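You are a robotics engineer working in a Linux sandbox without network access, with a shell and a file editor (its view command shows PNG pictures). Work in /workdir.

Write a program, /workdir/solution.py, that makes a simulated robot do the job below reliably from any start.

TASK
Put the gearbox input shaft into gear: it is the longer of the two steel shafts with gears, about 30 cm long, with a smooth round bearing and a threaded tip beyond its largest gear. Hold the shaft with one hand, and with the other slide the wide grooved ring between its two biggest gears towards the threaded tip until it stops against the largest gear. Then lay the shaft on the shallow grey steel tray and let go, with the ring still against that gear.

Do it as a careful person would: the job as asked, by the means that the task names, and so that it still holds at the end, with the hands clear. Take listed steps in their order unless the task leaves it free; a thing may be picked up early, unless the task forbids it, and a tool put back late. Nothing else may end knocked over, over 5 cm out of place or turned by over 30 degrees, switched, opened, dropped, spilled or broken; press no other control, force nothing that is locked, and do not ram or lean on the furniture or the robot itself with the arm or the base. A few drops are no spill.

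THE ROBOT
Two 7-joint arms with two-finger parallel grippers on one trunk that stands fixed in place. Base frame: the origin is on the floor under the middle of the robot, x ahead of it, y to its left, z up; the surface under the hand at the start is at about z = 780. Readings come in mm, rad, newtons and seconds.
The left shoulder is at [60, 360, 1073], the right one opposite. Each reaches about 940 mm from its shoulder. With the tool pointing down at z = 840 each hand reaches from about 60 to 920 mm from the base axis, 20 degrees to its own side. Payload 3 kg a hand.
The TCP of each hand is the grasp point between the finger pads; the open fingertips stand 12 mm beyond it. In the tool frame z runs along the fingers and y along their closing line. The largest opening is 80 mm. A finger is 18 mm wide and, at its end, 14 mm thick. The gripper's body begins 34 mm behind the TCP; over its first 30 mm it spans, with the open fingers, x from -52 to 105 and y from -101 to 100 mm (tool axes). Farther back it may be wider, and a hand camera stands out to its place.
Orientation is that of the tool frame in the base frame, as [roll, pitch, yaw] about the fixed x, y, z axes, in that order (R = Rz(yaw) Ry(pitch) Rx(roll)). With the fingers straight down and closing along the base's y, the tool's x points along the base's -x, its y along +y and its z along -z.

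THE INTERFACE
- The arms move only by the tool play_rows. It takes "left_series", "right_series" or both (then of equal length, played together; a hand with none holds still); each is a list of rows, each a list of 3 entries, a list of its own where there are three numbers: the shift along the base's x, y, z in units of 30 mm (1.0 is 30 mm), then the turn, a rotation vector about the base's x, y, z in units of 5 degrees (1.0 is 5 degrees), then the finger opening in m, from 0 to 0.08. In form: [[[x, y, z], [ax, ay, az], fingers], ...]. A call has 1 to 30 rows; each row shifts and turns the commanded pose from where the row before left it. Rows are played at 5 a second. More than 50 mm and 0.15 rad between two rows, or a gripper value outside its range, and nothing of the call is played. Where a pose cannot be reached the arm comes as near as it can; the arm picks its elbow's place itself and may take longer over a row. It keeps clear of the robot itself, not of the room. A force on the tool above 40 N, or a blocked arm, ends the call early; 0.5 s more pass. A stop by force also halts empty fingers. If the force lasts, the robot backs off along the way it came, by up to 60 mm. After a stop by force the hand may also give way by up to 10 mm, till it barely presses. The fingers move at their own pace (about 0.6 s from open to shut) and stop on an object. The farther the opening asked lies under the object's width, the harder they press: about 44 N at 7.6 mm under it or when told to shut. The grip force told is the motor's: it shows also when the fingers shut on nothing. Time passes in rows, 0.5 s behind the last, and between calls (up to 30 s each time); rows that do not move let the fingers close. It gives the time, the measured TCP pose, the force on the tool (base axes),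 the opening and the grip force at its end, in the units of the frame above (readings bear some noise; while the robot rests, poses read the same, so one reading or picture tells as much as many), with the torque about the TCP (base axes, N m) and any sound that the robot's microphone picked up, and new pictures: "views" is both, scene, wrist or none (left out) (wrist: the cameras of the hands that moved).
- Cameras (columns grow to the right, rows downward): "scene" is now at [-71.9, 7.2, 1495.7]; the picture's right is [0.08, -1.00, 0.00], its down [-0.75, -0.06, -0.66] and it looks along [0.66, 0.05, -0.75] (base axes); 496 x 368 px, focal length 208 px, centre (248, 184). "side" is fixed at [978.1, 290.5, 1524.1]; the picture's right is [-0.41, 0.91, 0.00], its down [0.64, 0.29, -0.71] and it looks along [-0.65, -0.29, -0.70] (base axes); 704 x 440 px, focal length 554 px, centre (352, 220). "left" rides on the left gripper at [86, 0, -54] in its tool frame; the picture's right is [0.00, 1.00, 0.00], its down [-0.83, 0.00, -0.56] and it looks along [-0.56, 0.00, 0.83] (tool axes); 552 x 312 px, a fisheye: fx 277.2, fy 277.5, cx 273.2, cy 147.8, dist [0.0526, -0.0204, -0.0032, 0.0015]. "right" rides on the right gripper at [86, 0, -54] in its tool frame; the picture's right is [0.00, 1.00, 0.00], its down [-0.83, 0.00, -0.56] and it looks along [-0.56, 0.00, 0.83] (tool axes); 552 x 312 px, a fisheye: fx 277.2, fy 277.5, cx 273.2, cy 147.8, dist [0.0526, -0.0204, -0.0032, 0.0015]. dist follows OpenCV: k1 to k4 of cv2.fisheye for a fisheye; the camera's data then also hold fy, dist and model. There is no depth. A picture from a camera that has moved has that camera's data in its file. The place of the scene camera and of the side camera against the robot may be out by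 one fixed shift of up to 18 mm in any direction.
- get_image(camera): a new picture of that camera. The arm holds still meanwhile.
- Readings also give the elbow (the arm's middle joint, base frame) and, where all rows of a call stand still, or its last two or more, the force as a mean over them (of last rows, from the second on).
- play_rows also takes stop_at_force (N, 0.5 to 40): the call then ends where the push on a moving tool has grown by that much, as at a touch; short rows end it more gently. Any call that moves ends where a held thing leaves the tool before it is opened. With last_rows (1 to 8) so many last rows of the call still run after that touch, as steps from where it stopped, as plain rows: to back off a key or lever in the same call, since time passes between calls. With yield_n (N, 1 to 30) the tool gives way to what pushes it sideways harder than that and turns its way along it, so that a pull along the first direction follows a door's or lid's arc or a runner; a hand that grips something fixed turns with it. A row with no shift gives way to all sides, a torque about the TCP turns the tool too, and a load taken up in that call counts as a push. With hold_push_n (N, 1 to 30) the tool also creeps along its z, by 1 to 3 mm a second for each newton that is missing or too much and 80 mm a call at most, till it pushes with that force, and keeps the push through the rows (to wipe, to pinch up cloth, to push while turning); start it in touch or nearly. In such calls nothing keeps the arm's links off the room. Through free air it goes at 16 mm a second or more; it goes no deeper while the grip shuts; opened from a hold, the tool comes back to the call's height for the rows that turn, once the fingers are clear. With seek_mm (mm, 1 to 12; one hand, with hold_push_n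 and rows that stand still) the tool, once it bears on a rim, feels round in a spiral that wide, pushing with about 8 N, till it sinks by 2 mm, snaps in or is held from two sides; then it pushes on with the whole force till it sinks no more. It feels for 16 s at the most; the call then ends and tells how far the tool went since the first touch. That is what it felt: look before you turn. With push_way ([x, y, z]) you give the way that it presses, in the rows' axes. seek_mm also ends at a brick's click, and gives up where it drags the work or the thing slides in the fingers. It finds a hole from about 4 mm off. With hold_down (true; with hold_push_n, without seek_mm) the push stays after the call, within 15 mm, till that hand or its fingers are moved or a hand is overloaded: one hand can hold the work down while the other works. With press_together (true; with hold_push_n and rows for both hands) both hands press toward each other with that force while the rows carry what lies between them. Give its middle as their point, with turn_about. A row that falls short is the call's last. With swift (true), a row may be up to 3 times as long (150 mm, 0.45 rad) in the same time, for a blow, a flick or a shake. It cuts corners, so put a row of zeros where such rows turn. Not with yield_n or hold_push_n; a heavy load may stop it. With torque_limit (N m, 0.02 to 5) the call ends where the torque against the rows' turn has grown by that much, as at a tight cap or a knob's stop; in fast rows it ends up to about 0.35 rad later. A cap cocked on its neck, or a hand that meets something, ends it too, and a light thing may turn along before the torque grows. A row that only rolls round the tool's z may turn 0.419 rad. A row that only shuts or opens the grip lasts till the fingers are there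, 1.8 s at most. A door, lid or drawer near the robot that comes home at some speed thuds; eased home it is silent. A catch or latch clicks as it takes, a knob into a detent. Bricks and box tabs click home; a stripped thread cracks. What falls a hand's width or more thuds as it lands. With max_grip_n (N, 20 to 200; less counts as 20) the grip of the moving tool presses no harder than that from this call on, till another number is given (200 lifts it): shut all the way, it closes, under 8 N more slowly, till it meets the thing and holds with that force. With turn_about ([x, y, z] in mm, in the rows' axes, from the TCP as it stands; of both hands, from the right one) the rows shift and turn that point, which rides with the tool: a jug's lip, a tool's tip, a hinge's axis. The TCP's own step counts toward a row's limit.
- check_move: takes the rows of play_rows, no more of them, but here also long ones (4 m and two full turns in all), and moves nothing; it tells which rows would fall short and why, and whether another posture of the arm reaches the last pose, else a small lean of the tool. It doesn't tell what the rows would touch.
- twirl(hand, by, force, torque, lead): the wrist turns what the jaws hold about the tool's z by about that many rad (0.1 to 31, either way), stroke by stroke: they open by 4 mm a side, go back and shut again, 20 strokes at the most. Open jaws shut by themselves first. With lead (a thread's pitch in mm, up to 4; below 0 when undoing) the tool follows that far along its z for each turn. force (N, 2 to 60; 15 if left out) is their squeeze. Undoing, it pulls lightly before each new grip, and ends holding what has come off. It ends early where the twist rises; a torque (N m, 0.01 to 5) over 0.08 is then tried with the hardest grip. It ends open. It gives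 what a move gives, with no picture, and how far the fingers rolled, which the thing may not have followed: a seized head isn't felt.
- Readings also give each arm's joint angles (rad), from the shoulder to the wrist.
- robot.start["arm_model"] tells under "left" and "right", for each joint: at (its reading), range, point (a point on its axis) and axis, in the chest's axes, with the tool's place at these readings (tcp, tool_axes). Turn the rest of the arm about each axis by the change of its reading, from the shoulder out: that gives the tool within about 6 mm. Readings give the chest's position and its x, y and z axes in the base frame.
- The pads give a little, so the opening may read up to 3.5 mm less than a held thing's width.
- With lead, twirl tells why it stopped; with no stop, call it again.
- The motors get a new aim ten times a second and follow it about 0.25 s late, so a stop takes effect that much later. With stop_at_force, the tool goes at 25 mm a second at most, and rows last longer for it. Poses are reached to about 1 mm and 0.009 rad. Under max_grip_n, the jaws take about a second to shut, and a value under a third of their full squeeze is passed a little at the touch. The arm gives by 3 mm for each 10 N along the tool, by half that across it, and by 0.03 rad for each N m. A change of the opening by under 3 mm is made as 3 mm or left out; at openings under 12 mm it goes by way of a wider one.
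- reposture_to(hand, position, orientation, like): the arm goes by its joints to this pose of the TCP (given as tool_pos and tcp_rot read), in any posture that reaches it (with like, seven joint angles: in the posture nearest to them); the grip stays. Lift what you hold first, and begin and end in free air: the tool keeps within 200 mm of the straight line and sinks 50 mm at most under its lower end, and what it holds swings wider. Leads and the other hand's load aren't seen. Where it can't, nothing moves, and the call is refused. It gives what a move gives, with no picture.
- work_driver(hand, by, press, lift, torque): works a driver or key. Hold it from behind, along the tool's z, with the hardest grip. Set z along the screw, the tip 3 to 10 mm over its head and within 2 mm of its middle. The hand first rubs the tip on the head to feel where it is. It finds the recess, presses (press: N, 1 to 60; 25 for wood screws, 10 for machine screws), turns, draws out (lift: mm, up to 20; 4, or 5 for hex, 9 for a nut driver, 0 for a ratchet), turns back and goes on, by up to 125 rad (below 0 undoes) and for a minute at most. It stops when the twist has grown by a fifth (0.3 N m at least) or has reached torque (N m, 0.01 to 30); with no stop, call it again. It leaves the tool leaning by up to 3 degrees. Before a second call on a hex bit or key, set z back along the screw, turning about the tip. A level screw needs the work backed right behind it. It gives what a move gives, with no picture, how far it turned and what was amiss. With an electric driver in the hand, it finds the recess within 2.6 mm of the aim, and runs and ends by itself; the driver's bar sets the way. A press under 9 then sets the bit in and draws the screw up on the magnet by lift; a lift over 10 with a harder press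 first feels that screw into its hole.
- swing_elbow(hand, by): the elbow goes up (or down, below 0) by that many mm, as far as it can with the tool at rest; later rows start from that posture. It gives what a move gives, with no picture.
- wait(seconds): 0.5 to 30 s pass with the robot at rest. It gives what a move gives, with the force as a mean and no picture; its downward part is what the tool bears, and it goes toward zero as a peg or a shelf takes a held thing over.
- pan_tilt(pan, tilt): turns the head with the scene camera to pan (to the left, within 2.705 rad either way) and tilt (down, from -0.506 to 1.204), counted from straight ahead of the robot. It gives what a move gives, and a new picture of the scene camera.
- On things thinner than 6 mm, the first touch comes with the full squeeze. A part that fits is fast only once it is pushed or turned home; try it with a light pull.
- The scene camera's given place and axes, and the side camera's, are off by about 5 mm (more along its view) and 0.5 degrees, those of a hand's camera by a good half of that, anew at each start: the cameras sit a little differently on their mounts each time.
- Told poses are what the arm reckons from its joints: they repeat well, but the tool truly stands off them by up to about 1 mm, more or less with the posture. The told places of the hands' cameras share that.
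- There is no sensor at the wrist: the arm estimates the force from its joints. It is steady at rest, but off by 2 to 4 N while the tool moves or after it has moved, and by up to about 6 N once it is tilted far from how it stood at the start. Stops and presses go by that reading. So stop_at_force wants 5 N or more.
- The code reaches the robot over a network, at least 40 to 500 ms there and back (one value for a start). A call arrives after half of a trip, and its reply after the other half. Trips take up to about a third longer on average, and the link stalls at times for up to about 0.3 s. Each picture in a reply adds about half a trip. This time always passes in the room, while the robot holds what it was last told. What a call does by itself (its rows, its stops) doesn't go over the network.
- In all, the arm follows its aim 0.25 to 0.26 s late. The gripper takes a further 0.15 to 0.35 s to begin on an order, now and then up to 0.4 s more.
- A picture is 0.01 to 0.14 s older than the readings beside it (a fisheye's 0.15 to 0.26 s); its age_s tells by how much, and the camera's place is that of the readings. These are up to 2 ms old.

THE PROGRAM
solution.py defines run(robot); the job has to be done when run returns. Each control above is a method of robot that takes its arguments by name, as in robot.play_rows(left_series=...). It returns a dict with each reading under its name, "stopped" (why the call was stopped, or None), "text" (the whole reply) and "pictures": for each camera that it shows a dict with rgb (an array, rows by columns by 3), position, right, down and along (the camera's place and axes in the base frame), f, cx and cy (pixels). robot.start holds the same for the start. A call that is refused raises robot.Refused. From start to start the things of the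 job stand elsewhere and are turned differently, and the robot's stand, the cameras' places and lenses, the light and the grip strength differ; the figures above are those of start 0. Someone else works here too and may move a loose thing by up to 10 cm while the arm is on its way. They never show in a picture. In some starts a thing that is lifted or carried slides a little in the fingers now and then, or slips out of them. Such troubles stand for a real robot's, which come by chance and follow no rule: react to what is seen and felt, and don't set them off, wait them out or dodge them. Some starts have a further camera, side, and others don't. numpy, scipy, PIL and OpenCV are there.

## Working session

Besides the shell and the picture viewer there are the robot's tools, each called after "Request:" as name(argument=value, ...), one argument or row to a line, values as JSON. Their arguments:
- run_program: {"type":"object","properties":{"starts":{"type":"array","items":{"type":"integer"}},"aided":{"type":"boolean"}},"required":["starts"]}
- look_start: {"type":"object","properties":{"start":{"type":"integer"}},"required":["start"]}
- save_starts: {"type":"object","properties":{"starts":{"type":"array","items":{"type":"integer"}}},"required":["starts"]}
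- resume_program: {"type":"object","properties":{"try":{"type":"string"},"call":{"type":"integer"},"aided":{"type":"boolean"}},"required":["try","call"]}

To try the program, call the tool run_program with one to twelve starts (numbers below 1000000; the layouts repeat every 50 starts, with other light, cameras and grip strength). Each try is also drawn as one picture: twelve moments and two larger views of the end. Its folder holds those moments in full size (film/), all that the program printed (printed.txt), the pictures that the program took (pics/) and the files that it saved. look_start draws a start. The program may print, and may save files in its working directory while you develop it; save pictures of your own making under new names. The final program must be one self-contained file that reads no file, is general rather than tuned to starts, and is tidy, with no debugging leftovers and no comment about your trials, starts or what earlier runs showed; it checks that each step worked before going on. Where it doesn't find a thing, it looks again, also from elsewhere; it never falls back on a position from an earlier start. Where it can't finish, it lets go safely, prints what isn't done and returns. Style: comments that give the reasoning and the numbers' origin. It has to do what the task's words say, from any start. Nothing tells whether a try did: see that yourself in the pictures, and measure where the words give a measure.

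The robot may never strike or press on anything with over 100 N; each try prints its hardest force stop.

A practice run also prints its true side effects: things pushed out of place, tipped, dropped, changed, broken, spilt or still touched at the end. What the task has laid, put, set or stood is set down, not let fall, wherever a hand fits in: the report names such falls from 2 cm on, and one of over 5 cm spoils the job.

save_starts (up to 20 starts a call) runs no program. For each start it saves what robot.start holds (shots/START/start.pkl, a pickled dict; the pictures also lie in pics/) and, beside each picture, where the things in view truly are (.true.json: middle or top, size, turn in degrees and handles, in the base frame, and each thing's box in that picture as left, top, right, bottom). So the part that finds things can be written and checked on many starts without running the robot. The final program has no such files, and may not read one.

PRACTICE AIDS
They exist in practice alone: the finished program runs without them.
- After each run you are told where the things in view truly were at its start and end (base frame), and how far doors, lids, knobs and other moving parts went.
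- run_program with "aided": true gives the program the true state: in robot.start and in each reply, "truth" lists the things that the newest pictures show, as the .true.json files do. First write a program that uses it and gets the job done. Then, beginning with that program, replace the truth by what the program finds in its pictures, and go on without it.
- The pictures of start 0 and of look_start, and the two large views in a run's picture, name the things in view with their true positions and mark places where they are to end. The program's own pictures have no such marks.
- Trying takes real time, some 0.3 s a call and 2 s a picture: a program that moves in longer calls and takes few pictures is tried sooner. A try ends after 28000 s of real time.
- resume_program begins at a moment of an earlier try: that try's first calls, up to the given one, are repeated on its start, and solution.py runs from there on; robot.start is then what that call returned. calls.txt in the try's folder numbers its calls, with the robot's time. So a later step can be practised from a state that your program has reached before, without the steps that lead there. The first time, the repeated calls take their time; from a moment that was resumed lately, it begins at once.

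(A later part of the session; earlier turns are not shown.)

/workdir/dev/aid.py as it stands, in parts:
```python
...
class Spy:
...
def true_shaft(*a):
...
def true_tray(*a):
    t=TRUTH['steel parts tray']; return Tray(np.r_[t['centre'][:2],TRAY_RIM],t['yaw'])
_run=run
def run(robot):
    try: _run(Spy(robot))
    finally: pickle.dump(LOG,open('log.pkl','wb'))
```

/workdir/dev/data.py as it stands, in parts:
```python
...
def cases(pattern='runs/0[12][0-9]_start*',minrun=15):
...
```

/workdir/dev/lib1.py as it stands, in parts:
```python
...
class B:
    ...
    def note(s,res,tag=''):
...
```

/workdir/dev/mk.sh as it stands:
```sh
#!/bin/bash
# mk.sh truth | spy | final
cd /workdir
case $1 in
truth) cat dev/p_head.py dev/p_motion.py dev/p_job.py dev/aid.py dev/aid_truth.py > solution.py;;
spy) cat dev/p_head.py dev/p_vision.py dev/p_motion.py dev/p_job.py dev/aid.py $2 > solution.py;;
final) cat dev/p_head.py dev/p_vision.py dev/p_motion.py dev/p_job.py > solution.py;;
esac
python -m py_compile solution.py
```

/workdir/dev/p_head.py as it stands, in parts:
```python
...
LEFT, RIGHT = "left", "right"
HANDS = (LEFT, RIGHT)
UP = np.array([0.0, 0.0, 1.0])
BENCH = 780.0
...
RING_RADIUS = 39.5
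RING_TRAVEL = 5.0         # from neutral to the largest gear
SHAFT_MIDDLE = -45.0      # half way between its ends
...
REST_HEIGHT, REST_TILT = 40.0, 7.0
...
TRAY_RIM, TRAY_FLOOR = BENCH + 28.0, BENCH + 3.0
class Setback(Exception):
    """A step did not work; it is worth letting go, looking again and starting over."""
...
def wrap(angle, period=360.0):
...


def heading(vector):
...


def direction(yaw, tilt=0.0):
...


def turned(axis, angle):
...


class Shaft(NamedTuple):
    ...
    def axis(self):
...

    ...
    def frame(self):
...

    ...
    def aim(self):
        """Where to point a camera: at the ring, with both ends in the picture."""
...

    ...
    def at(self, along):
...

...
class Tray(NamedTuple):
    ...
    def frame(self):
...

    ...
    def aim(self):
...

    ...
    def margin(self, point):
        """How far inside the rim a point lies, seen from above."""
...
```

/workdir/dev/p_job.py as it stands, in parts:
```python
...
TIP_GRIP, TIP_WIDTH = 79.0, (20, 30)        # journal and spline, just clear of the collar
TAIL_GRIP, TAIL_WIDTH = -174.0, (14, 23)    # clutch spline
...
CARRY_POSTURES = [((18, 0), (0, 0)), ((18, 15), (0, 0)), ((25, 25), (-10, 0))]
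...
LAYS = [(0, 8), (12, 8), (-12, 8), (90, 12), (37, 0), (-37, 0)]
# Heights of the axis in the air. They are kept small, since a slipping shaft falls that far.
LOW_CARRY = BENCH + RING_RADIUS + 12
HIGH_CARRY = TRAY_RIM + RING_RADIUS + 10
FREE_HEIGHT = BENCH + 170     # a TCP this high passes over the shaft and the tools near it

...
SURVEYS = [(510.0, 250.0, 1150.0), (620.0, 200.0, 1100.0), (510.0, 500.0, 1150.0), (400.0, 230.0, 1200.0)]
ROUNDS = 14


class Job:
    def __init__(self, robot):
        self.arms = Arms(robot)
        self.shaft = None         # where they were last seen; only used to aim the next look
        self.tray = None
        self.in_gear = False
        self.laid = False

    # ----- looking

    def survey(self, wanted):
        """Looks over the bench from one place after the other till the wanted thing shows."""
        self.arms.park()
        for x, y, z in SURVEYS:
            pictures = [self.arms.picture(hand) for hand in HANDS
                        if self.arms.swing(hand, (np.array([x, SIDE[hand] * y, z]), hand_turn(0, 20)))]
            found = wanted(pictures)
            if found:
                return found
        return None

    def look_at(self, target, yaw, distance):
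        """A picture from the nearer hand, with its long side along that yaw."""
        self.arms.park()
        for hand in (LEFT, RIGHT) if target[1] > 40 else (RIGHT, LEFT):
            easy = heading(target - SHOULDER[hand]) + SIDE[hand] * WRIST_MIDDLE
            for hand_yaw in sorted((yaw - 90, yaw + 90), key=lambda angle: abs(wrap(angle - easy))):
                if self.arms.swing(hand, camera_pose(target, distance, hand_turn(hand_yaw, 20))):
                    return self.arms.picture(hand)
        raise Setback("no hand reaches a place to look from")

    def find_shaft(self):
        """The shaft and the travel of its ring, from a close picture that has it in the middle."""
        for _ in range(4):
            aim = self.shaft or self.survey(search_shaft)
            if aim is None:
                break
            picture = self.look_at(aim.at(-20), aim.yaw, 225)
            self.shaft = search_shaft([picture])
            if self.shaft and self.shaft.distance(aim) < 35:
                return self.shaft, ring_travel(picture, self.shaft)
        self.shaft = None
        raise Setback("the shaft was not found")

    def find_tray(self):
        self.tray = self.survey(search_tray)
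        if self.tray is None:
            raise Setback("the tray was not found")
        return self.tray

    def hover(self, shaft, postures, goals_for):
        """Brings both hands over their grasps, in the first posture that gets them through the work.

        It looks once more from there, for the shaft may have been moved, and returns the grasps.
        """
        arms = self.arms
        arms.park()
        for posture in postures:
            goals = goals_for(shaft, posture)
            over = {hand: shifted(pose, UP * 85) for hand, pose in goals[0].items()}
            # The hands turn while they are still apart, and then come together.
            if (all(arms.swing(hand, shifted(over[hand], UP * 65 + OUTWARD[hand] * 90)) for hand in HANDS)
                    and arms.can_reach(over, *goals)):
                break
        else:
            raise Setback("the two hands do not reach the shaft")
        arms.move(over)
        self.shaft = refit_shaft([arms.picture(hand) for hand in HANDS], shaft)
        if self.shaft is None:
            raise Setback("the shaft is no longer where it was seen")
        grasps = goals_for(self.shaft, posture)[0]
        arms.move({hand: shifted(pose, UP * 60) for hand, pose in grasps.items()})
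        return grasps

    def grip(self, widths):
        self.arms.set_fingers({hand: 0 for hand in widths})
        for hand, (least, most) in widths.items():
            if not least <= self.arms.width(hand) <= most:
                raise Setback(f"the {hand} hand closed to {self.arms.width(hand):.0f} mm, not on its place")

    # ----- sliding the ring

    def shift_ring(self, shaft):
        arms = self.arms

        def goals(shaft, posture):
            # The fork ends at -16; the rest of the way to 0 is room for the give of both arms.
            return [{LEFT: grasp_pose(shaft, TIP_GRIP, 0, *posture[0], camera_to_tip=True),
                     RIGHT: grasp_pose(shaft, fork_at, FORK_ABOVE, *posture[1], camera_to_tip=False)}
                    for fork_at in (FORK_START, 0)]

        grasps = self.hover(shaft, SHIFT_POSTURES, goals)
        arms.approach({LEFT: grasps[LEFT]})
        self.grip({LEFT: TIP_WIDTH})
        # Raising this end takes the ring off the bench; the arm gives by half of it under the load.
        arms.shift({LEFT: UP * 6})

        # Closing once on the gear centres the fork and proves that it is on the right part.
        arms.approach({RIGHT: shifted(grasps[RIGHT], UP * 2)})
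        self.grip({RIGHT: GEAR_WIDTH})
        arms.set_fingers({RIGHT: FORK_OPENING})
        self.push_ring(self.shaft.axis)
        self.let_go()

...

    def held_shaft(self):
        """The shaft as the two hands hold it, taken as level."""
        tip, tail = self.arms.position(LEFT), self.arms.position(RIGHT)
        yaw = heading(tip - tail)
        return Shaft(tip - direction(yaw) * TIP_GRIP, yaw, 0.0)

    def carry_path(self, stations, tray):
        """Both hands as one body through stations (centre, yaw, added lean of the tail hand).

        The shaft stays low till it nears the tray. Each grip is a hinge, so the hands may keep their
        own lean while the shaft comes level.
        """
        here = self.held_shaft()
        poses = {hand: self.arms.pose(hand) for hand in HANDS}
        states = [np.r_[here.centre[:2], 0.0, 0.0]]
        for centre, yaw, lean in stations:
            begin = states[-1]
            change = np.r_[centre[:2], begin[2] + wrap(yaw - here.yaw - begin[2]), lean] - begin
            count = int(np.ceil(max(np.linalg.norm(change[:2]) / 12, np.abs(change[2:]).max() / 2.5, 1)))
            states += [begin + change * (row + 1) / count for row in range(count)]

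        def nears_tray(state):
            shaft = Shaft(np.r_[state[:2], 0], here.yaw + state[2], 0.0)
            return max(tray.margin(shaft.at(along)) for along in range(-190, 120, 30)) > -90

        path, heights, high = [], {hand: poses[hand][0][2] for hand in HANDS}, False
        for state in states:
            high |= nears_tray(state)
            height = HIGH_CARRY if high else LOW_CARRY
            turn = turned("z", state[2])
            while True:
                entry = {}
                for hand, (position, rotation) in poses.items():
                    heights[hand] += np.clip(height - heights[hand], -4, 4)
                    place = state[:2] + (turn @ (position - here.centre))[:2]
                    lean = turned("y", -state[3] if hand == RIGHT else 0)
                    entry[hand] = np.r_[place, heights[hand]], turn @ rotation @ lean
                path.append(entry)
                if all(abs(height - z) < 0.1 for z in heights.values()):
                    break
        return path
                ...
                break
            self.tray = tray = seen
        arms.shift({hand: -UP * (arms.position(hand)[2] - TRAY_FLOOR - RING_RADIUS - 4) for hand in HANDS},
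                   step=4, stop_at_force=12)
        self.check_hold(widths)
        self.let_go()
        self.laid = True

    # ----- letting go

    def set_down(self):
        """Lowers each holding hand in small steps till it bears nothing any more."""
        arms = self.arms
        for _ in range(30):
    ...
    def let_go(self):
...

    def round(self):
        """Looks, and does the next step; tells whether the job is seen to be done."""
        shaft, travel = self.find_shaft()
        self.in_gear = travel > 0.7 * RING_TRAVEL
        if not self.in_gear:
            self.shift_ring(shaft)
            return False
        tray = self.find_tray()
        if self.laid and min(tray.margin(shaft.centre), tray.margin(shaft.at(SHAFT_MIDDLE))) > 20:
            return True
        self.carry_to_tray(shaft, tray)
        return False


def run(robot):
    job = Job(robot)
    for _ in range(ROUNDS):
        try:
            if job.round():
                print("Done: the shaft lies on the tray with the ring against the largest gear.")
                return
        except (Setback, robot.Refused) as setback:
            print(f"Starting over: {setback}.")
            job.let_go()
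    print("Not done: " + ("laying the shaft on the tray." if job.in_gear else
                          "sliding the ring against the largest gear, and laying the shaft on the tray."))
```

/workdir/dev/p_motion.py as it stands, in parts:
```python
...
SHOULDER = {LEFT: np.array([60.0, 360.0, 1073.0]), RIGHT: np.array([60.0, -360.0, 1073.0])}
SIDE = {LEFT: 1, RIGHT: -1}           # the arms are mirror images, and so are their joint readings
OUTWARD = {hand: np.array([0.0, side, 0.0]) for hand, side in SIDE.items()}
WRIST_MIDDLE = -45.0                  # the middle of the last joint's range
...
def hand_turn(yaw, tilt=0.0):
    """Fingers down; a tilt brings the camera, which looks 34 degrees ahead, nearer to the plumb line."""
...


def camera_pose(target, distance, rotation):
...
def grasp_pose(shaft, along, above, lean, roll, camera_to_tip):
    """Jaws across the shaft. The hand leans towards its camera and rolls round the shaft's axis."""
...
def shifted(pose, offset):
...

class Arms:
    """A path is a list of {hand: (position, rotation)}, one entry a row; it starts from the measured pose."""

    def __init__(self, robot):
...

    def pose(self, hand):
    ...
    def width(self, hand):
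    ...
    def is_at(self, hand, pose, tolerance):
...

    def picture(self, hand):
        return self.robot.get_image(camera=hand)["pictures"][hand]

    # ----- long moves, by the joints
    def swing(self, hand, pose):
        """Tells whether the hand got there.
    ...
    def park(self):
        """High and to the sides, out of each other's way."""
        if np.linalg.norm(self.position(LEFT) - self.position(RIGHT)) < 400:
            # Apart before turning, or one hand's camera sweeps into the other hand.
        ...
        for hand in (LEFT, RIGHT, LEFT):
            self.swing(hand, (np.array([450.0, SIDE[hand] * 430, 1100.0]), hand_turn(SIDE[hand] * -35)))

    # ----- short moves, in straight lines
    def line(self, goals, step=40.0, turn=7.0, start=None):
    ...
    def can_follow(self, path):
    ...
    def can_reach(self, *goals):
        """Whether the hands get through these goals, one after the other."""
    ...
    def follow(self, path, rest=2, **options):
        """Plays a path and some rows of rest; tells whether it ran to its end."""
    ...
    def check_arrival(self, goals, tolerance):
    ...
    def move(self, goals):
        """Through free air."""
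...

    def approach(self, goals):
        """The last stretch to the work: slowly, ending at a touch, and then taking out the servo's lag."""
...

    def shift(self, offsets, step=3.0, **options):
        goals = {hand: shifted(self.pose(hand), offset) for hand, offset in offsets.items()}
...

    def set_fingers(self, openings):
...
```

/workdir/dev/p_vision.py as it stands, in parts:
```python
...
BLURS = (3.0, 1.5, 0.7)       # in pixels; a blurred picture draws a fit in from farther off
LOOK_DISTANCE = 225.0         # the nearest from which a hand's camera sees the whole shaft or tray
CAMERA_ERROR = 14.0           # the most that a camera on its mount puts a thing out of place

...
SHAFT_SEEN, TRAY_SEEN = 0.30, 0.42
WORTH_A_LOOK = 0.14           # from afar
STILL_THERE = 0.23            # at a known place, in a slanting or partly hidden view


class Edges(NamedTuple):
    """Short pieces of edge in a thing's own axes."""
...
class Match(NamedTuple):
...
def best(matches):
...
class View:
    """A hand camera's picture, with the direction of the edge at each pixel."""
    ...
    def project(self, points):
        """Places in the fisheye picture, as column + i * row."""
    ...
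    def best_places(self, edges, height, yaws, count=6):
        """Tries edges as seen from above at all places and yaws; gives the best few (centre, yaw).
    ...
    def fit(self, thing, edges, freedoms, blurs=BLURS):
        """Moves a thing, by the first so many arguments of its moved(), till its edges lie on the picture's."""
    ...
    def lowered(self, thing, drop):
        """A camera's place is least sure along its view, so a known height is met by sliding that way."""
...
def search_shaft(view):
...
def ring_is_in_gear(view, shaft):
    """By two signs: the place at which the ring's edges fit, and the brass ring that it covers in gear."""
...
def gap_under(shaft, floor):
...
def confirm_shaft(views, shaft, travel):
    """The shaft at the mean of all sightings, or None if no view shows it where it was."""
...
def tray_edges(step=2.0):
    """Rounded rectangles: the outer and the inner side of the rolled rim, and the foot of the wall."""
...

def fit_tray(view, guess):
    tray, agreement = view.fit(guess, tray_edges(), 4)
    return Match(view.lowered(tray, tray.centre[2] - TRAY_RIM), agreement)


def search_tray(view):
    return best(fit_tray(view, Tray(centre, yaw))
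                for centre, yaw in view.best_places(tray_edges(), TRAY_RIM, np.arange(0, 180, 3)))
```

```bash
cd /workdir/dev; python - <<'EOF'
v=open('p_vision.py').read()
v=v.replace('''LOOK_DISTANCE = 225.0         # the nearest from which a hand's camera sees the whole shaft or tray
''','')
v=v.replace('''STILL_THERE = 0.23            # at a known place, in a slanting or partly hidden view
''','''STILL_THERE = 0.23            # the shaft at a known place, seen end on by a hand that hovers over it
''')
v=v.replace('''def fit_tray(view, guess):
    tray, agreement = view.fit(guess, tray_edges(), 4)
    return Match(view.lowered(tray, tray.centre[2] - TRAY_RIM), agreement)
''','''def fit_tray(view, guess, edges):
    tray, agreement = view.fit(guess, edges, 4)
    return Match(view.lowered(tray, tray.centre[2] - TRAY_RIM), agreement)
''')
v=v.replace('''    return best(fit_tray(view, Tray(centre, yaw))
                for centre, yaw in view.best_places(tray_edges(), TRAY_RIM, np.arange(0, 180, 3)))
''','''    edges = tray_edges()
    return best(fit_tray(view, Tray(centre, yaw), edges)
                for centre, yaw in view.best_places(edges, TRAY_RIM, np.arange(0, 180, 3)))


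def tray_is_under(view, tray):
    """As seen by a hand that holds the shaft, which hides all from 35 pixels below the picture's middle."""
    edges = tray_edges()
    pixels = view.project(tray.centre + edges.points @ tray.frame.T) - complex(view.picture["cx"], view.picture["cy"])
    shown = pixels.imag < np.where(np.abs(pixels.real) < 45, 35, 62)
    seen, agreement = fit_tray(view, tray, Edges(*(column[shown] for column in edges)))
    return agreement > TRAY_SEEN and seen.distance(tray) < 25
''')
open('p_vision.py','w').write(v)

m=open('p_motion.py').read()
m=m.replace('''class Arms:
''','''def parked(hand):
    """High and to the side, out of the other hand's way."""
    return np.array([450.0, SIDE[hand] * 430, 1100.0]), hand_turn(SIDE[hand] * -35)


class Arms:
''')
m=m.replace('''    def picture(self, hand):
        return self.robot.get_image(camera=hand)["pictures"][hand]
''','''    def view(self, hand):
        return View(self.robot.get_image(camera=hand)["pictures"][hand])
''')
m=m.replace('''        """High and to the sides, out of each other's way."""
        if np''','''        if np''')
m=m.replace('''            self.swing(hand, (np.array([450.0, SIDE[hand] * 430, 1100.0]), hand_turn(SIDE[hand] * -35)))
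''','''            self.swing(hand, parked(hand))

    def make_way_for(self, hand):
        if not all(self.is_at(other, parked(other), 12) for other in HANDS if other != hand):
            self.park()
''')
a=m.index('    def approach('); b=m.index('    def shift(self')
m=m[:a]+'''    def approach(self, hand, pose):
        """The last stretch to the work, slowly. A touch ends it, and is harmless only at the very end."""
        goals = {hand: pose}
        ran = self.follow(self.line(goals, step=5, turn=2), stop_at_force=12)
        self.check_arrival(goals, 7)
        if ran and not self.is_at(hand, pose, 1):
            self.follow(self.line(goals))

'''+m[b:]
open('p_motion.py','w').write(m)

j=open('p_job.py').read()
j=j.replace('''# Heights of the axis in the air. They are kept small, since a slipping shaft falls that far.
LOW_CARRY = BENCH + RING_RADIUS + 12
HIGH_CARRY = TRAY_RIM + RING_RADIUS + 10
''','''# Of the axis. The ring just clears the tray's rim, so a shaft that slips has little way to fall.
CARRY_HEIGHT = TRAY_RIM + RING_RADIUS + 10
''')
j=j.replace('''ROUNDS = 14
''','''# From the camera to the thing. The near look just takes in the whole shaft. The far one comes first
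# where the survey may have mistaken something tall for it.
NEAR_LOOK, FAR_LOOK = 225.0, 320.0
ROUNDS = 12                   # three do the job; the rest are for setbacks
''')
a=j.index('class Job:'); b=j.index('    def grip(self')
j=j[:a]+'''class Job:
    def __init__(self, robot):
        self.arms = Arms(robot)
        self.shaft = None         # where they were last seen, to aim the next look
        self.tray = None
        self.missed_tray = None   # a place at which the tray did not show under the carried shaft
        self.in_gear = False
        self.laid = False
        self.setbacks = 0

    # ----- looking

    def leads(self, search, last_seen):
        """Places worth a look, and from how far: the last known one, then what each survey suggests."""
        if last_seen:
            yield last_seen, NEAR_LOOK
        for x, y, z in SURVEYS:
            self.arms.park()
            matches = [search(self.arms.view(hand)) for hand in HANDS
                       if self.arms.swing(hand, (np.array([x, SIDE[hand] * y, z]), hand_turn(0, 20)))]
            for thing, agreement in sorted(matches, key=lambda match: -match.agreement):
                if agreement > WORTH_A_LOOK:
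                    yield thing, FAR_LOOK

    def look_at(self, thing, distance):
        """A view from the nearer hand with the thing lying across it, or None if no hand gets there."""
        for hand in (LEFT, RIGHT) if thing.aim[1] > 40 else (RIGHT, LEFT):
            self.arms.make_way_for(hand)
            easy = heading(thing.aim - SHOULDER[hand]) + SIDE[hand] * WRIST_MIDDLE
            for yaw in sorted((thing.yaw - 90, thing.yaw + 90), key=lambda angle: abs(wrap(angle - easy))):
                if self.arms.swing(hand, camera_pose(thing.aim, distance, hand_turn(yaw, 20))):
                    return self.arms.view(hand)
        return None

    def find(self, name, search, last_seen, least):
        """Follows up leads till a near look has the thing in its middle; gives the thing and that view."""
        for lead, distance in self.leads(search, last_seen):
            for _ in range(4):
                view = self.look_at(lead, distance)
                if view is None:
                    break
                thing, agreement = search(view)
                if agreement < (least if distance == NEAR_LOOK else 0.8 * least):
                    break
                if distance == NEAR_LOOK and thing.distance(lead) < 40:
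                    return thing, view
                lead, distance = thing, NEAR_LOOK
        raise Setback(f"the {name} was not found")

    def find_shaft(self):
        shaft, view = self.find("shaft", search_shaft, self.shaft, SHAFT_SEEN)
        self.in_gear = ring_is_in_gear(view, shaft)
        floor = TRAY_FLOOR if self.tray and self.tray.margin(shaft.centre) > 0 else BENCH
        self.shaft = view.lowered(shaft, gap_under(shaft, floor))

    def find_tray(self):
        self.tray, _ = self.find("tray", search_tray, self.tray, TRAY_SEEN)

    # ----- taking hold

    def hover(self, postures, goals_for):
        """Brings both hands over their grasps, in the first posture that gets them through the work.

        It looks once more from there, for the shaft may have been moved, and returns the grasps.
        """
        arms = self.arms
        arms.park()
        # After every second setback another posture comes first, so that a fault does not just repeat.
        first = self.setbacks // 2 % len(postures)
        for posture in postures[first:] + postures[:first]:
            goals = goals_for(self.shaft, posture)
            over = {hand: shifted(pose, UP * 85) for hand, pose in goals[0].items()}
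            # The hands turn while they are still apart, and then come together.
            if (all(arms.swing(hand, shifted(over[hand], UP * 65 + OUTWARD[hand] * 90)) for hand in HANDS)
                    and arms.can_reach(over, *goals)):
                break
        else:
            raise Setback("the two hands do not reach the shaft")
        arms.move(over)
        shaft = confirm_shaft([arms.view(hand) for hand in HANDS], self.shaft, RING_TRAVEL * self.in_gear)
        if shaft is None:
            raise Setback("the shaft is no longer where it was seen")
        self.shaft = shaft
        grasps = goals_for(shaft, posture)[0]
        arms.move({hand: shifted(pose, UP * 60) for hand, pose in grasps.items()})
        return grasps

'''+j[b:]
j=j.replace('def shift_ring(self, shaft):','def shift_ring(self):').replace('self.hover(shaft, SHIFT','self.hover(SHIFT')
j=j.replace('arms.approach({LEFT: grasps[LEFT]})','arms.approach(LEFT, grasps[LEFT])').replace('arms.approach({RIGHT: shifted(grasps[RIGHT], UP * 2)})','arms.approach(RIGHT, shifted(grasps[RIGHT], UP * 2))')
a=j.index('    def held_shaft('); b=j.index('    # ----- letting go')
j=j[:a]+'''    def held_shaft(self):
        """The shaft as it would lie under the two hands that hold it."""
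        tip, tail = self.arms.position(LEFT), self.arms.position(RIGHT)
        yaw = heading(tip - tail)
        centre = tip - direction(yaw) * TIP_GRIP
        return Shaft(np.r_[centre[:2], BENCH + REST_HEIGHT], yaw, 0.0)

    def carry_path(self, stations):
        """Straight up, then both hands as one body through stations (centre, yaw, added lean of the tail hand).

        Each grip is a hinge, so the hands may keep their own lean while the shaft comes level.
        """
        here = self.held_shaft()
        lifted = {hand: (np.r_[self.arms.position(hand)[:2], CARRY_HEIGHT], self.arms.pose(hand)[1])
                  for hand in HANDS}
        path = self.arms.line(lifted, step=4)
        begin = np.zeros(4)       # the shift along x and y, the turn and the lean so far
        for centre, yaw, lean in stations:
            end = np.r_[(centre - here.centre)[:2], begin[2] + wrap(yaw - here.yaw - begin[2]), lean]
            change = np.abs(end - begin)
            count = int(np.ceil(max(np.hypot(*change[:2]) / 12, change[2:].max() / 2.5, 1)))
            for x, y, turn, leaning in np.linspace(begin, end, count + 1)[1:]:
                spin = turned("z", turn)
                path.append({hand: (here.centre + [x, y, 0] + spin @ (position - here.centre),
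                                    spin @ rotation @ turned("y", -leaning if hand == RIGHT else 0))
                             for hand, (position, rotation) in lifted.items()})
            begin = end
        return path

    def plan_carry(self):
        """A path to over the tray that both arms can follow, down to the tray's floor."""
        here, tray = self.held_shaft(), self.tray
        # The right arm reaches farthest when its end of the shaft points at its shoulder.
        easiest = heading(tray.centre - SHOULDER[RIGHT])
        for across, ahead in LAYS:
            yaw = easiest + wrap(tray.yaw + across - easiest, 180)
            # With the tip turned less than to the left the hands sweep over the tools behind the tray;
            # turned past straight ahead the arms cross.
            if not -5 <= yaw <= 105:
                continue
            goal = tray.centre + direction(yaw) * ahead
            stations = []
            if wrap(here.yaw - 90) > 25:
                # Turn first, and get away from the bench's edge.
                inward = np.array([90, np.clip(0.3 * (goal[1] - here.centre[1]), 0, 110), 0])
                stations.append((here.centre + inward, 90, 0))
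            lean_now = np.degrees(np.arcsin(self.arms.pose(RIGHT)[1][:, 2] @ here.axis))
            for lean in (15, 27):
                path = self.carry_path(stations + [(goal, yaw, lean - lean_now)])
                down = {hand: shifted(pose, -UP * 40) for hand, pose in path[-1].items()}
                if self.arms.can_follow(path + [down]):
                    return path
        raise Setback("the two hands do not reach the tray")

    def carry(self, path, widths, **options):
        """Follows a path with the shaft; tells whether it ran to its end."""
        ran = self.arms.follow(path, **options)
        self.shaft = self.held_shaft()
        for hand in HANDS:
            if self.arms.width(hand) < widths[hand] - 4:
                raise Setback(f"the shaft slipped from the {hand} hand")
        return ran

    def carry_to_tray(self):
        arms = self.arms

        def goals(shaft, posture):
            return [{LEFT: grasp_pose(shaft, TIP_GRIP, 0, *posture[0], camera_to_tip=True),
                     RIGHT: grasp_pose(shaft, TAIL_GRIP, 0, *posture[1], camera_to_tip=False)}]

        grasps = self.hover(CARRY_POSTURES, goals)
        # Wide enough for the cameras' error, and no wider, in case the tray's rim is near.
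        arms.set_fingers({LEFT: 60, RIGHT: 52})
        for hand in HANDS:
            arms.approach(hand, grasps[hand])
        self.grip({LEFT: TIP_WIDTH, RIGHT: TAIL_WIDTH})
        widths = {hand: arms.width(hand) for hand in HANDS}

        self.laid = False
        path = self.plan_carry()
        if not self.carry(path, widths):
            raise Setback("the carry was stopped")
        arms.check_arrival(path[-1], 12)

        # A tray that was found at the same place again is there, however badly it shows from here.
        found_again = self.missed_tray and self.missed_tray.distance(self.tray) < 15
        if not (found_again or tray_is_under(arms.view(LEFT), self.tray)):
            self.missed_tray = self.tray
            self.carry(path[-2::-1], widths)
            raise Setback("the tray is no longer where it was seen")

        near_floor = {hand: (np.r_[position[:2], TRAY_FLOOR + RING_RADIUS + 4], rotation)
                      for hand, (position, rotation) in path[-1].items()}
        self.carry(arms.line(near_floor, step=4), widths, stop_at_force=12)
        self.let_go()
        self.laid = True

'''+j[b:]
a=j.index('    def round(self)')
j=j[:a]+'''    def round(self):
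        """Looks, and does the next step; tells whether the job is seen to be done."""
        self.find_shaft()
        if not self.in_gear:
            self.shift_ring()
            return False
        self.find_tray()
        if self.laid and min(self.tray.margin(self.shaft.at(along)) for along in (0, SHAFT_MIDDLE)) > 20:
            return True
        self.carry_to_tray()
        return False


def run(robot):
    job = Job(robot)
    for _ in range(ROUNDS):
        try:
            if job.round():
                print("Done: the shaft lies on the tray with the ring against the largest gear.")
                break
        except (Setback, robot.Refused) as setback:
            print(f"Starting over: {setback}.")
            job.setbacks += 1
            job.let_go()
    else:
        print("Not done: " + ("laying the shaft on the tray." if job.in_gear else
                              "sliding the ring against the largest gear, and laying the shaft on the tray."))
    job.arms.park()
'''
open('p_job.py','w').write(j)

a=open('aid.py').read()
a=a.replace("_run=run\n",'''def note(*a): print('   #',*a,file=SPY.f,flush=True)
def fmt(t): return f"{np.round(t.centre,1).tolist()} {t.yaw:.1f}"+(f" {t.tilt:.1f}" if isinstance(t,Shaft) else '')
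def err(t):
    if isinstance(t,Shaft) and 'synchro sleeve' in TRUTH:
        q=true_shaft(); return f" ERR {np.round((t.centre-q.centre)@q.frame,1).tolist()} {wrap(t.yaw-q.yaw):.1f} {t.tilt-q.tilt:.1f}"
    if isinstance(t,Tray) and 'steel parts tray' in TRUTH:
        q=true_tray(); return f" ERR {np.round(t.centre-q.centre,1).tolist()} {wrap(t.yaw-q.yaw,180):.1f}"
    return ''
def watch(name):
    fn=globals()[name]
    def w(*a,**k):
        r=fn(*a,**k)
        if isinstance(r,Match): note(name,fmt(r.thing),f'{r.agreement:.2f}',err(r.thing))
        elif isinstance(r,Shaft): note(name,fmt(r),err(r),'from',err(a[1]))
        else: note(name,r)
        return r
    globals()[name]=w
for _n in ('search_shaft','search_tray','ring_is_in_gear','confirm_shaft','tray_is_under'): watch(_n)
_run=run
''').replace("    try: _run(Spy(robot))","    global SPY; SPY=Spy(robot)\n    try: _run(SPY)")
open('aid.py','w').write(a)
EOF
./mk.sh spy
cat > v15.py <<'EOF'
exec(open('/workdir/dev/data.py').read()); exec(open('/workdir/dev/p_vision.py').read())
from multiprocessing import Pool
np.set_printoptions(precision=1,suppress=True,linewidth=250)
C=[c for c in cases() if c['run']!='016_start31' and 'look_at' in c['tag']]
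def one(c):
    v=View(c['pics'][0]); s,a=search_shaft(v); g=ring_is_in_gear(v,s); t=c['shaft']
    on=c['tray'].margin(t.centre)>0
    s=v.lowered(s,gap_under(s,TRAY_FLOOR if on else BENCH))
    return np.r_[on,a,g==(c['travel']>4),(s.centre-t.centre)@t.frame,wrap(s.yaw-t.yaw),s.tilt-t.tilt]
with Pool(2) as P: R=np.array(P.map(one,C))
for on in (0,1):
    Q=R[R[:,0]==on]; print(len(Q),'agree',Q[:,1].min()*100,'gear ok',Q[:,2].mean(),'\nmean',Q[:,3:].mean(0),'sd',Q[:,3:].std(0),'max',np.abs(Q[:,3:]).max(0))
C=[c for c in cases() if c['run']!='016_start31' and c['tag']=='carry_to_tray/picture']
print([bool(tray_is_under(View(c['pics'][0]),c['tray'])) for c in C])
EOF
export OMP_NUM_THREADS=1 OPENBLAS_NUM_THREADS=1; python v15.py
```

```text
45 agree 31.87881770917477 gear ok 1.0 
mean [-0.2  0.8  1.  -0.  -0.1] sd [1.5 1.7 0.3 0.2 0.3] max [2.9 4.1 1.5 0.7 0.7]
36 agree 32.810502443658 gear ok 1.0 
mean [-0.1  0.5 -0.3 -0.1 -0.3] sd [1.7 2.6 0.4 0.3 0.3] max [4.  7.1 1.  0.6 0.9]
[True, True, True, True, True, True, True, True, True, True, True, True, True, True, True, True, True, True, True, True]
```

Request:
run_program(
  starts=[50,51,53,56],
  aided=true,
)

```text
start 50: the program ran to its end; ended at 182 s after 92 calls; force stops 0; side effects: none; picture: runs/021_start50/film.png
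truly, at the start (base frame, mm): input shaft middle [490.0, -153.0, 815.0], turned -90.0 degrees; synchro sleeve middle [446.0, -152.0, 820.0], slid to 0.0 (shut -5.0, open 5.0); steel parts tray middle [521.0, 307.0, 794.0], turned -79.0 degrees; fourth gear middle [424.0, -152.0, 823.0], turned to 0.5 degrees (shut 0.0, open 360.0); ball bearing middle [404.0, -152.0, 826.0], turned -90.0 degrees; third gear middle [466.0, -153.0, 818.0], turned to 0.2 degrees (shut 0.0, open 360.0); spacer collar middle [392.0, -151.0, 827.0], turned -90.0 degrees; flange bolt middle [853.0, 134.0, 786.0], turned 5.0 degrees; flange bolt middle [891.0, 167.0, 786.0], turned -30.0 degrees; flange bolt middle [887.0, 110.0, 786.0], turned 70.0 degrees; flange bolt middle [918.0, 144.0, 786.0], turned 20.0 degrees; soft-faced mallet middle [807.0, -49.0, 795.0], turned -131.0 degrees; long shift fork middle [871.0, 376.0, 807.0], turned -4.0 degrees; wire brush middle [685.0, 540.0, 800.0], turned -86.0 degrees
truly, at the end (base frame, mm): input shaft middle [534.0, 268.0, 822.0], turned -170.0 degrees; synchro sleeve middle [525.0, 316.0, 823.0], slid to 5.0 (shut -5.0, open 5.0); steel parts tray middle [521.0, 307.0, 794.0], turned -79.0 degrees; spacer collar middle [516.0, 365.0, 823.0], turned -170.0 degrees; ball bearing middle [518.0, 353.0, 823.0], turned -170.0 degrees; fourth gear middle [522.0, 333.0, 823.0], turned to 1.9 degrees (shut 0.0, open 360.0); third gear middle [529.0, 292.0, 822.0], turned to -2.1 degrees (shut 0.0, open 360.0); wire brush middle [685.0, 540.0, 800.0], turned -86.0 degrees
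truly, parts that move: synchro sleeve slides from -5 (shut) to 5 (open) mm: 0 at the start, 0 to 5 on the way, 5 at the end; fourth gear turns from 0 (shut) to 360 (open) degrees: 0.5 at the start, 0.1 to 2.8 on the way, 1.9 at the end; third gear turns from 0 (shut) to 360 (open) degrees: 0.2 at the start, -2.1 to 0.2 on the way, -2.1 at the end
Done: the shaft lies on the tray with the ring against the largest gear.

start 51: the program ran to its end; ended at 182 s after 93 calls; force stops 0; side effects: none; picture: runs/021_start51/film.png
truly, at the start (base frame, mm): input shaft middle [590.0, -153.0, 815.0], turned -90.0 degrees; synchro sleeve middle [546.0, -152.0, 820.0], slid to 0.0 (shut -5.0, open 5.0); steel parts tray middle [631.0, 258.0, 794.0], turned 93.0 degrees; fourth gear middle [524.0, -152.0, 823.0], turned to 0.5 degrees (shut 0.0, open 360.0); ball bearing middle [504.0, -152.0, 826.0], turned -90.0 degrees; spacer collar middle [492.0, -151.0, 827.0], turned -90.0 degrees; third gear middle [566.0, -153.0, 818.0], turned to 0.2 degrees (shut 0.0, open 360.0)
truly, at the end (base frame, mm): input shaft middle [637.0, 222.0, 822.0], turned -176.0 degrees; synchro sleeve middle [634.0, 271.0, 823.0], slid to 5.0 (shut -5.0, open 5.0); steel parts tray middle [631.0, 258.0, 794.0], turned 93.0 degrees; spacer collar middle [631.0, 320.0, 823.0], turned -176.0 degrees; ball bearing middle [632.0, 308.0, 823.0], turned -176.0 degrees; fourth gear middle [633.0, 288.0, 823.0], turned to 2.3 degrees (shut 0.0, open 360.0); third gear middle [636.0, 246.0, 822.0], turned to -2.8 degrees (shut 0.0, open 360.0)
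truly, parts that move: synchro sleeve slides from -5 (shut) to 5 (open) mm: 0 at the start, 0 to 5 on the way, 5 at the end; fourth gear turns from 0 (shut) to 360 (open) degrees: 0.5 at the start, -0 to 2.4 on the way, 2.3 at the end; third gear turns from 0 (shut) to 360 (open) degrees: 0.2 at the start, -2.8 to 0.3 on the way, -2.8 at the end
Done: the shaft lies on the tray with the ring against the largest gear.

start 53: the program ran to its end; ended at 196 s after 95 calls; force stops 0; side effects: none; picture: runs/021_start53/film.png
truly, at the start (base frame, mm): input shaft middle [490.0, -153.0, 815.0], turned -90.0 degrees; synchro sleeve middle [446.0, -152.0, 820.0], slid to 0.0 (shut -5.0, open 5.0); steel parts tray middle [575.0, 233.0, 794.0], turned -112.0 degrees; flange bolt middle [853.0, 134.0, 786.0], turned 5.0 degrees; flange bolt middle [891.0, 167.0, 786.0], turned -30.0 degrees; third gear middle [466.0, -153.0, 818.0], turned to 0.2 degrees (shut 0.0, open 360.0); flange bolt middle [887.0, 110.0, 786.0], turned 70.0 degrees; flange bolt middle [918.0, 144.0, 786.0], turned 20.0 degrees; fourth gear middle [424.0, -152.0, 823.0], turned to 0.5 degrees (shut 0.0, open 360.0); ball bearing middle [404.0, -152.0, 826.0], turned -90.0 degrees; spacer collar middle [392.0, -151.0, 827.0], turned -90.0 degrees; long shift fork middle [871.0, 376.0, 807.0], turned -4.0 degrees; soft-faced mallet middle [807.0, -49.0, 795.0], turned -131.0 degrees; dark oily rag middle [895.0, -275.0, 791.0], its own corners [[877.0, -257.0, 780.0], [857.0, -315.0, 799.0], [860.0, -320.0, 789.0], [970.0, -250.0, 782.0]], 45% lying open; wire brush middle [685.0, 540.0, 800.0], turned -86.0 degrees; short shift fork middle [968.0, -356.0, 801.0],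 turned -56.0 degrees
truly, at the end (base frame, mm): input shaft middle [559.0, 198.0, 822.0], turned 158.0 degrees; synchro sleeve middle [577.0, 243.0, 823.0], slid to 5.0 (shut -5.0, open 5.0); steel parts tray middle [575.0, 233.0, 794.0], turned -112.0 degrees; spacer collar middle [596.0, 289.0, 823.0], turned 158.0 degrees; ball bearing middle [591.0, 278.0, 823.0], turned 158.0 degrees; fourth gear middle [584.0, 259.0, 823.0], turned to 2.1 degrees (shut 0.0, open 360.0); third gear middle [568.0, 221.0, 822.0], turned to -0.6 degrees (shut 0.0, open 360.0); wire brush middle [685.0, 540.0, 800.0], turned -86.0 degrees
truly, parts that move: synchro sleeve slides from -5 (shut) to 5 (open) mm: 0 at the start, 0 to 5 on the way, 5 at the end; third gear turns from 0 (shut) to 360 (open) degrees: 0.2 at the start, -0.8 to 0.8 on the way, -0.6 at the end; fourth gear turns from 0 (shut) to 360 (open) degrees: 0.5 at the start, 0.4 to 2.7 on the way, 2.1 at the end
Done: the shaft lies on the tray with the ring against the largest gear.

start 56: the program ran to its end; ended at 193 s after 94 calls; force stops 0; side effects: none; picture: runs/021_start56/film.png
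truly, at the start (base frame, mm): input shaft middle [540.0, -203.0, 815.0], turned -90.0 degrees; synchro sleeve middle [496.0, -203.0, 820.0], slid to 0.0 (shut -5.0, open 5.0); steel parts tray middle [679.0, 161.0, 794.0], turned 59.0 degrees; third gear middle [516.0, -203.0, 818.0], turned to 0.2 degrees (shut 0.0, open 360.0); fourth gear middle [474.0, -202.0, 823.0], turned to 0.5 degrees (shut 0.0, open 360.0); ball bearing middle [454.0, -202.0, 826.0], turned -90.0 degrees; spacer collar middle [442.0, -201.0, 827.0], turned -90.0 degrees
truly, at the end (base frame, mm): input shaft middle [656.0, 130.0, 822.0], turned 149.0 degrees; synchro sleeve middle [681.0, 172.0, 823.0], slid to 5.0 (shut -5.0, open 5.0); steel parts tray middle [679.0, 161.0, 794.0], turned 59.0 degrees; wire brush middle [735.0, 490.0, 800.0], turned -86.0 degrees; spacer collar middle [706.0, 215.0, 823.0], turned 149.0 degrees; ball bearing middle [700.0, 205.0, 823.0], turned 149.0 degrees; fourth gear middle [690.0, 187.0, 823.0], turned to 2.3 degrees (shut 0.0, open 360.0)
truly, parts that move: synchro sleeve slides from -5 (shut) to 5 (open) mm: 0 at the start, 0 to 5 on the way, 5 at the end; third gear turns from 0 (shut) to 360 (open) degrees: 0.2 at the start, -1.5 to 0.2 on the way, -1.5 at the end; fourth gear turns from 0 (shut) to 360 (open) degrees: 0.5 at the start, 0.4 to 2.3 on the way, 2.3 at the end
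Done: the shaft lies on the tray with the ring against the largest gear.
```

```bash
cd /workdir; for s in 50 51 53 56; do echo == $s; grep '#' runs/021_start$s/trace.txt | cut -c1-150; done
```

```text
== 50
   # search_shaft [446.8, -144.7, 818.0] 179.4 11.3 0.18  ERR [-0.9, -7.3, -1.9] 0.6 4.4
   # search_shaft [449.7, -150.1, 821.3] 178.5 7.5 0.22  ERR [-3.5, -2.0, 1.7] -0.4 0.6
   # search_shaft [444.6, -150.1, 820.5] 178.8 7.5 0.27  ERR [1.5, -1.9, 0.4] -0.1 0.6
   # search_shaft [445.5, -149.4, 821.5] 179.1 7.3 0.33  ERR [0.8, -2.6, 1.4] 0.3 0.3
   # ring_is_in_gear False
   # confirm_shaft [446.1, -152.0, 820.7] 179.1 7.3  ERR [-0.0, 0.0, 0.7] 0.3 0.3 from  ERR [0.7, -2.8, 0.6] 0.3 0.3
   # search_shaft [443.0, -153.0, 820.5] 179.4 7.0 0.35  ERR [1.1, -3.1, 0.9] -0.0 0.0
   # ring_is_in_gear True
   # search_tray [523.6, 306.2, 808.0] 100.3 0.68  ERR [2.6, -0.8, 0.0] -0.7
   # search_tray [522.4, 302.2, 808.0] 100.4 0.57  ERR [1.4, -4.8, 0.0] -0.6
   # search_tray [524.0, 306.7, 808.0] 100.4 0.72  ERR [3.0, -0.3, 0.0] -0.6
   # search_tray [527.6, 305.3, 808.0] 100.3 0.66  ERR [6.6, -1.7, 0.0] -0.7
   # confirm_shaft [443.2, -154.6, 820.7] 179.4 7.0  ERR [1.0, -1.4, 1.1] -0.0 0.0 from  ERR [1.1, -3.0, 1.1] -0.0 0.0
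   # tray_is_under True
   # search_shaft [528.6, 312.1, 821.9] 99.9 0.6 0.39  ERR [0.5, -2.8, -1.0] -0.5 0.0
   # ring_is_in_gear True
   # search_tray [526.8, 305.6, 808.0] 100.7 0.53  ERR [5.8, -1.4, 0.0] -0.3
== 51
   # search_shaft [481.0, -148.1, 816.1] 186.0 8.7 0.12  ERR [64.1, -2.6, -11.7] 7.1 1.8
   # search_shaft [549.9, -152.8, 813.9] 179.2 7.5 0.28  ERR [-4.6, 0.7, -5.6] 0.3 0.6
   # search_shaft [548.0, -149.6, 812.8] 178.8 6.6 0.29  ERR [-2.9, -2.4, -7.0] -0.0 -0.4
   # search_shaft [545.9, -147.9, 813.2] 178.8 7.0 0.35  ERR [-0.7, -4.1, -6.8] -0.0 0.1
   # ring_is_in_gear False
   # confirm_shaft [545.6, -151.1, 820.7] 178.8 7.0  ERR [0.5, -0.9, 0.6] -0.0 0.1 from  ERR [0.2, -2.2, 0.6] -0.0 0.1
   # search_shaft [545.1, -150.0, 812.5] 179.1 6.4 0.36  ERR [-0.9, -5.1, -6.9] -0.3 -0.5
   # ring_is_in_gear True
   # search_tray [632.0, 255.6, 808.0] 92.9 0.56  ERR [1.0, -2.4, 0.0] -0.1
   # search_tray [629.5, 249.4, 808.0] 92.1 0.63  ERR [-1.5, -8.6, 0.0] -0.9
   # search_tray [631.6, 257.1, 808.0] 92.7 0.71  ERR [0.6, -0.9, 0.0] -0.3
   # search_tray [636.3, 258.0, 808.0] 92.8 0.64  ERR [5.3, -0.0, 0.0] -0.2
   # confirm_shaft [545.2, -153.6, 820.6] 179.1 6.4  ERR [-0.1, -1.4, 1.2] -0.3 -0.5 from  ERR [0.1, -3.0, 1.2] -0.3 -0.5
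   # tray_is_under True
   # search_shaft [634.8, 266.3, 823.6] 93.2 -0.2 0.36  ERR [0.3, -0.6, 0.7] -0.2 -0.7
   # ring_is_in_gear True
   # search_tray [631.5, 258.0, 808.0] 93.0 0.56  ERR [0.5, 0.0, 0.0] -0.0
== 53
   # search_shaft [442.9, -147.5, 819.3] 178.9 12.6 0.18  ERR [3.1, -4.4, -1.1] 0.1 5.7
   # search_shaft [449.7, -151.4, 820.9] 178.7 6.1 0.17  ERR [-3.5, -0.6, 1.3] -0.1 -0.9
   # search_shaft [446.5, -149.8, 824.5] 178.9 7.2 0.25  ERR [0.1, -2.2, 4.5] 0.1 0.3
   # search_shaft [446.1, -149.7, 824.4] 178.8 7.2 0.32  ERR [0.4, -2.3, 4.4] 0.0 0.3
   # ring_is_in_gear False
   # confirm_shaft [444.2, -151.5, 820.7] 178.8 7.2  ERR [1.9, -0.5, 0.5] 0.0 0.3 from  ERR [-0.0, -3.2, 0.7] 0.0 0.3
   # search_shaft [443.6, -152.4, 824.3] 178.0 6.8 0.34  ERR [1.1, -2.8, 4.8] -0.3 -0.1
   # ring_is_in_gear True
   # search_tray [573.0, 229.4, 808.0] 67.9 0.57  ERR [-2.0, -3.6, 0.0] -0.1
   # search_tray [584.5, 212.7, 826.8] 66.5 0.62  ERR [9.5, -20.3, 18.8] -1.5
   # search_tray [572.2, 229.4, 808.0] 67.6 0.70  ERR [-2.8, -3.6, 0.0] -0.4
   # search_tray [572.9, 231.0, 808.0] 67.7 0.67  ERR [-2.1, -2.0, 0.0] -0.3
   # confirm_shaft [441.5, -154.6, 820.6] 178.0 6.8  ERR [2.6, -0.4, 0.9] -0.3 -0.1 from  ERR [0.6, -3.7, 1.2] -0.3 -0.1
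   # tray_is_under True
   # search_shaft [574.6, 237.7, 818.7] 67.7 -0.1 0.37  ERR [-0.9, 0.3, -4.3] -0.6 -0.7
   # ring_is_in_gear True
   # search_tray [572.5, 231.5, 808.0] 67.8 0.53  ERR [-2.5, -1.5, 0.0] -0.2
== 56
   # search_shaft [541.1, -190.6, 808.8] 189.1 1.5 0.10  ERR [-45.9, -13.3, -5.7] 10.3 -5.4
   # search_shaft [495.9, -199.7, 812.7] 178.8 6.5 0.27  ERR [-0.7, -3.3, -7.3] -0.1 -0.4
   # search_shaft [492.8, -202.4, 814.6] 178.7 7.6 0.29  ERR [2.5, -0.5, -5.7] -0.2 0.7
   # search_shaft [492.9, -201.0, 814.1] 178.7 7.4 0.36  ERR [2.4, -1.9, -6.2] -0.1 0.5
   # ring_is_in_gear False
   # confirm_shaft [493.3, -204.3, 820.9] 178.7 7.4  ERR [2.8, 1.4, 0.6] -0.1 0.5 from  ERR [3.2, -0.2, 0.6] -0.1 0.5
   # search_shaft [490.6, -207.3, 812.6] 177.7 7.1 0.36  ERR [2.5, -1.8, -7.1] -0.6 0.2
   # ring_is_in_gear True
   # search_tray [675.2, 159.4, 808.0] 58.8 0.53  ERR [-3.8, -1.6, 0.0] -0.2
   # search_tray [679.1, 154.6, 808.0] 59.1 0.42  ERR [0.1, -6.4, 0.0] 0.1
   # search_tray [674.8, 160.7, 808.0] 58.9 0.74  ERR [-4.2, -0.3, 0.0] -0.1
   # search_tray [675.0, 160.2, 808.0] 58.9 0.68  ERR [-4.0, -0.8, 0.0] -0.1
   # confirm_shaft [490.8, -210.7, 820.7] 177.7 7.1  ERR [3.2, 1.6, 0.9] -0.6 0.2 from  ERR [3.5, 0.2, 0.9] -0.6 0.2
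   # tray_is_under True
   # search_shaft [675.0, 167.1, 819.9] 59.1 0.1 0.38  ERR [-2.3, 2.7, -3.0] -0.2 -0.5
   # ring_is_in_gear True
   # search_tray [674.9, 160.4, 808.0] 59.0 0.53  ERR [-4.1, -0.6, 0.0] 0.0
```

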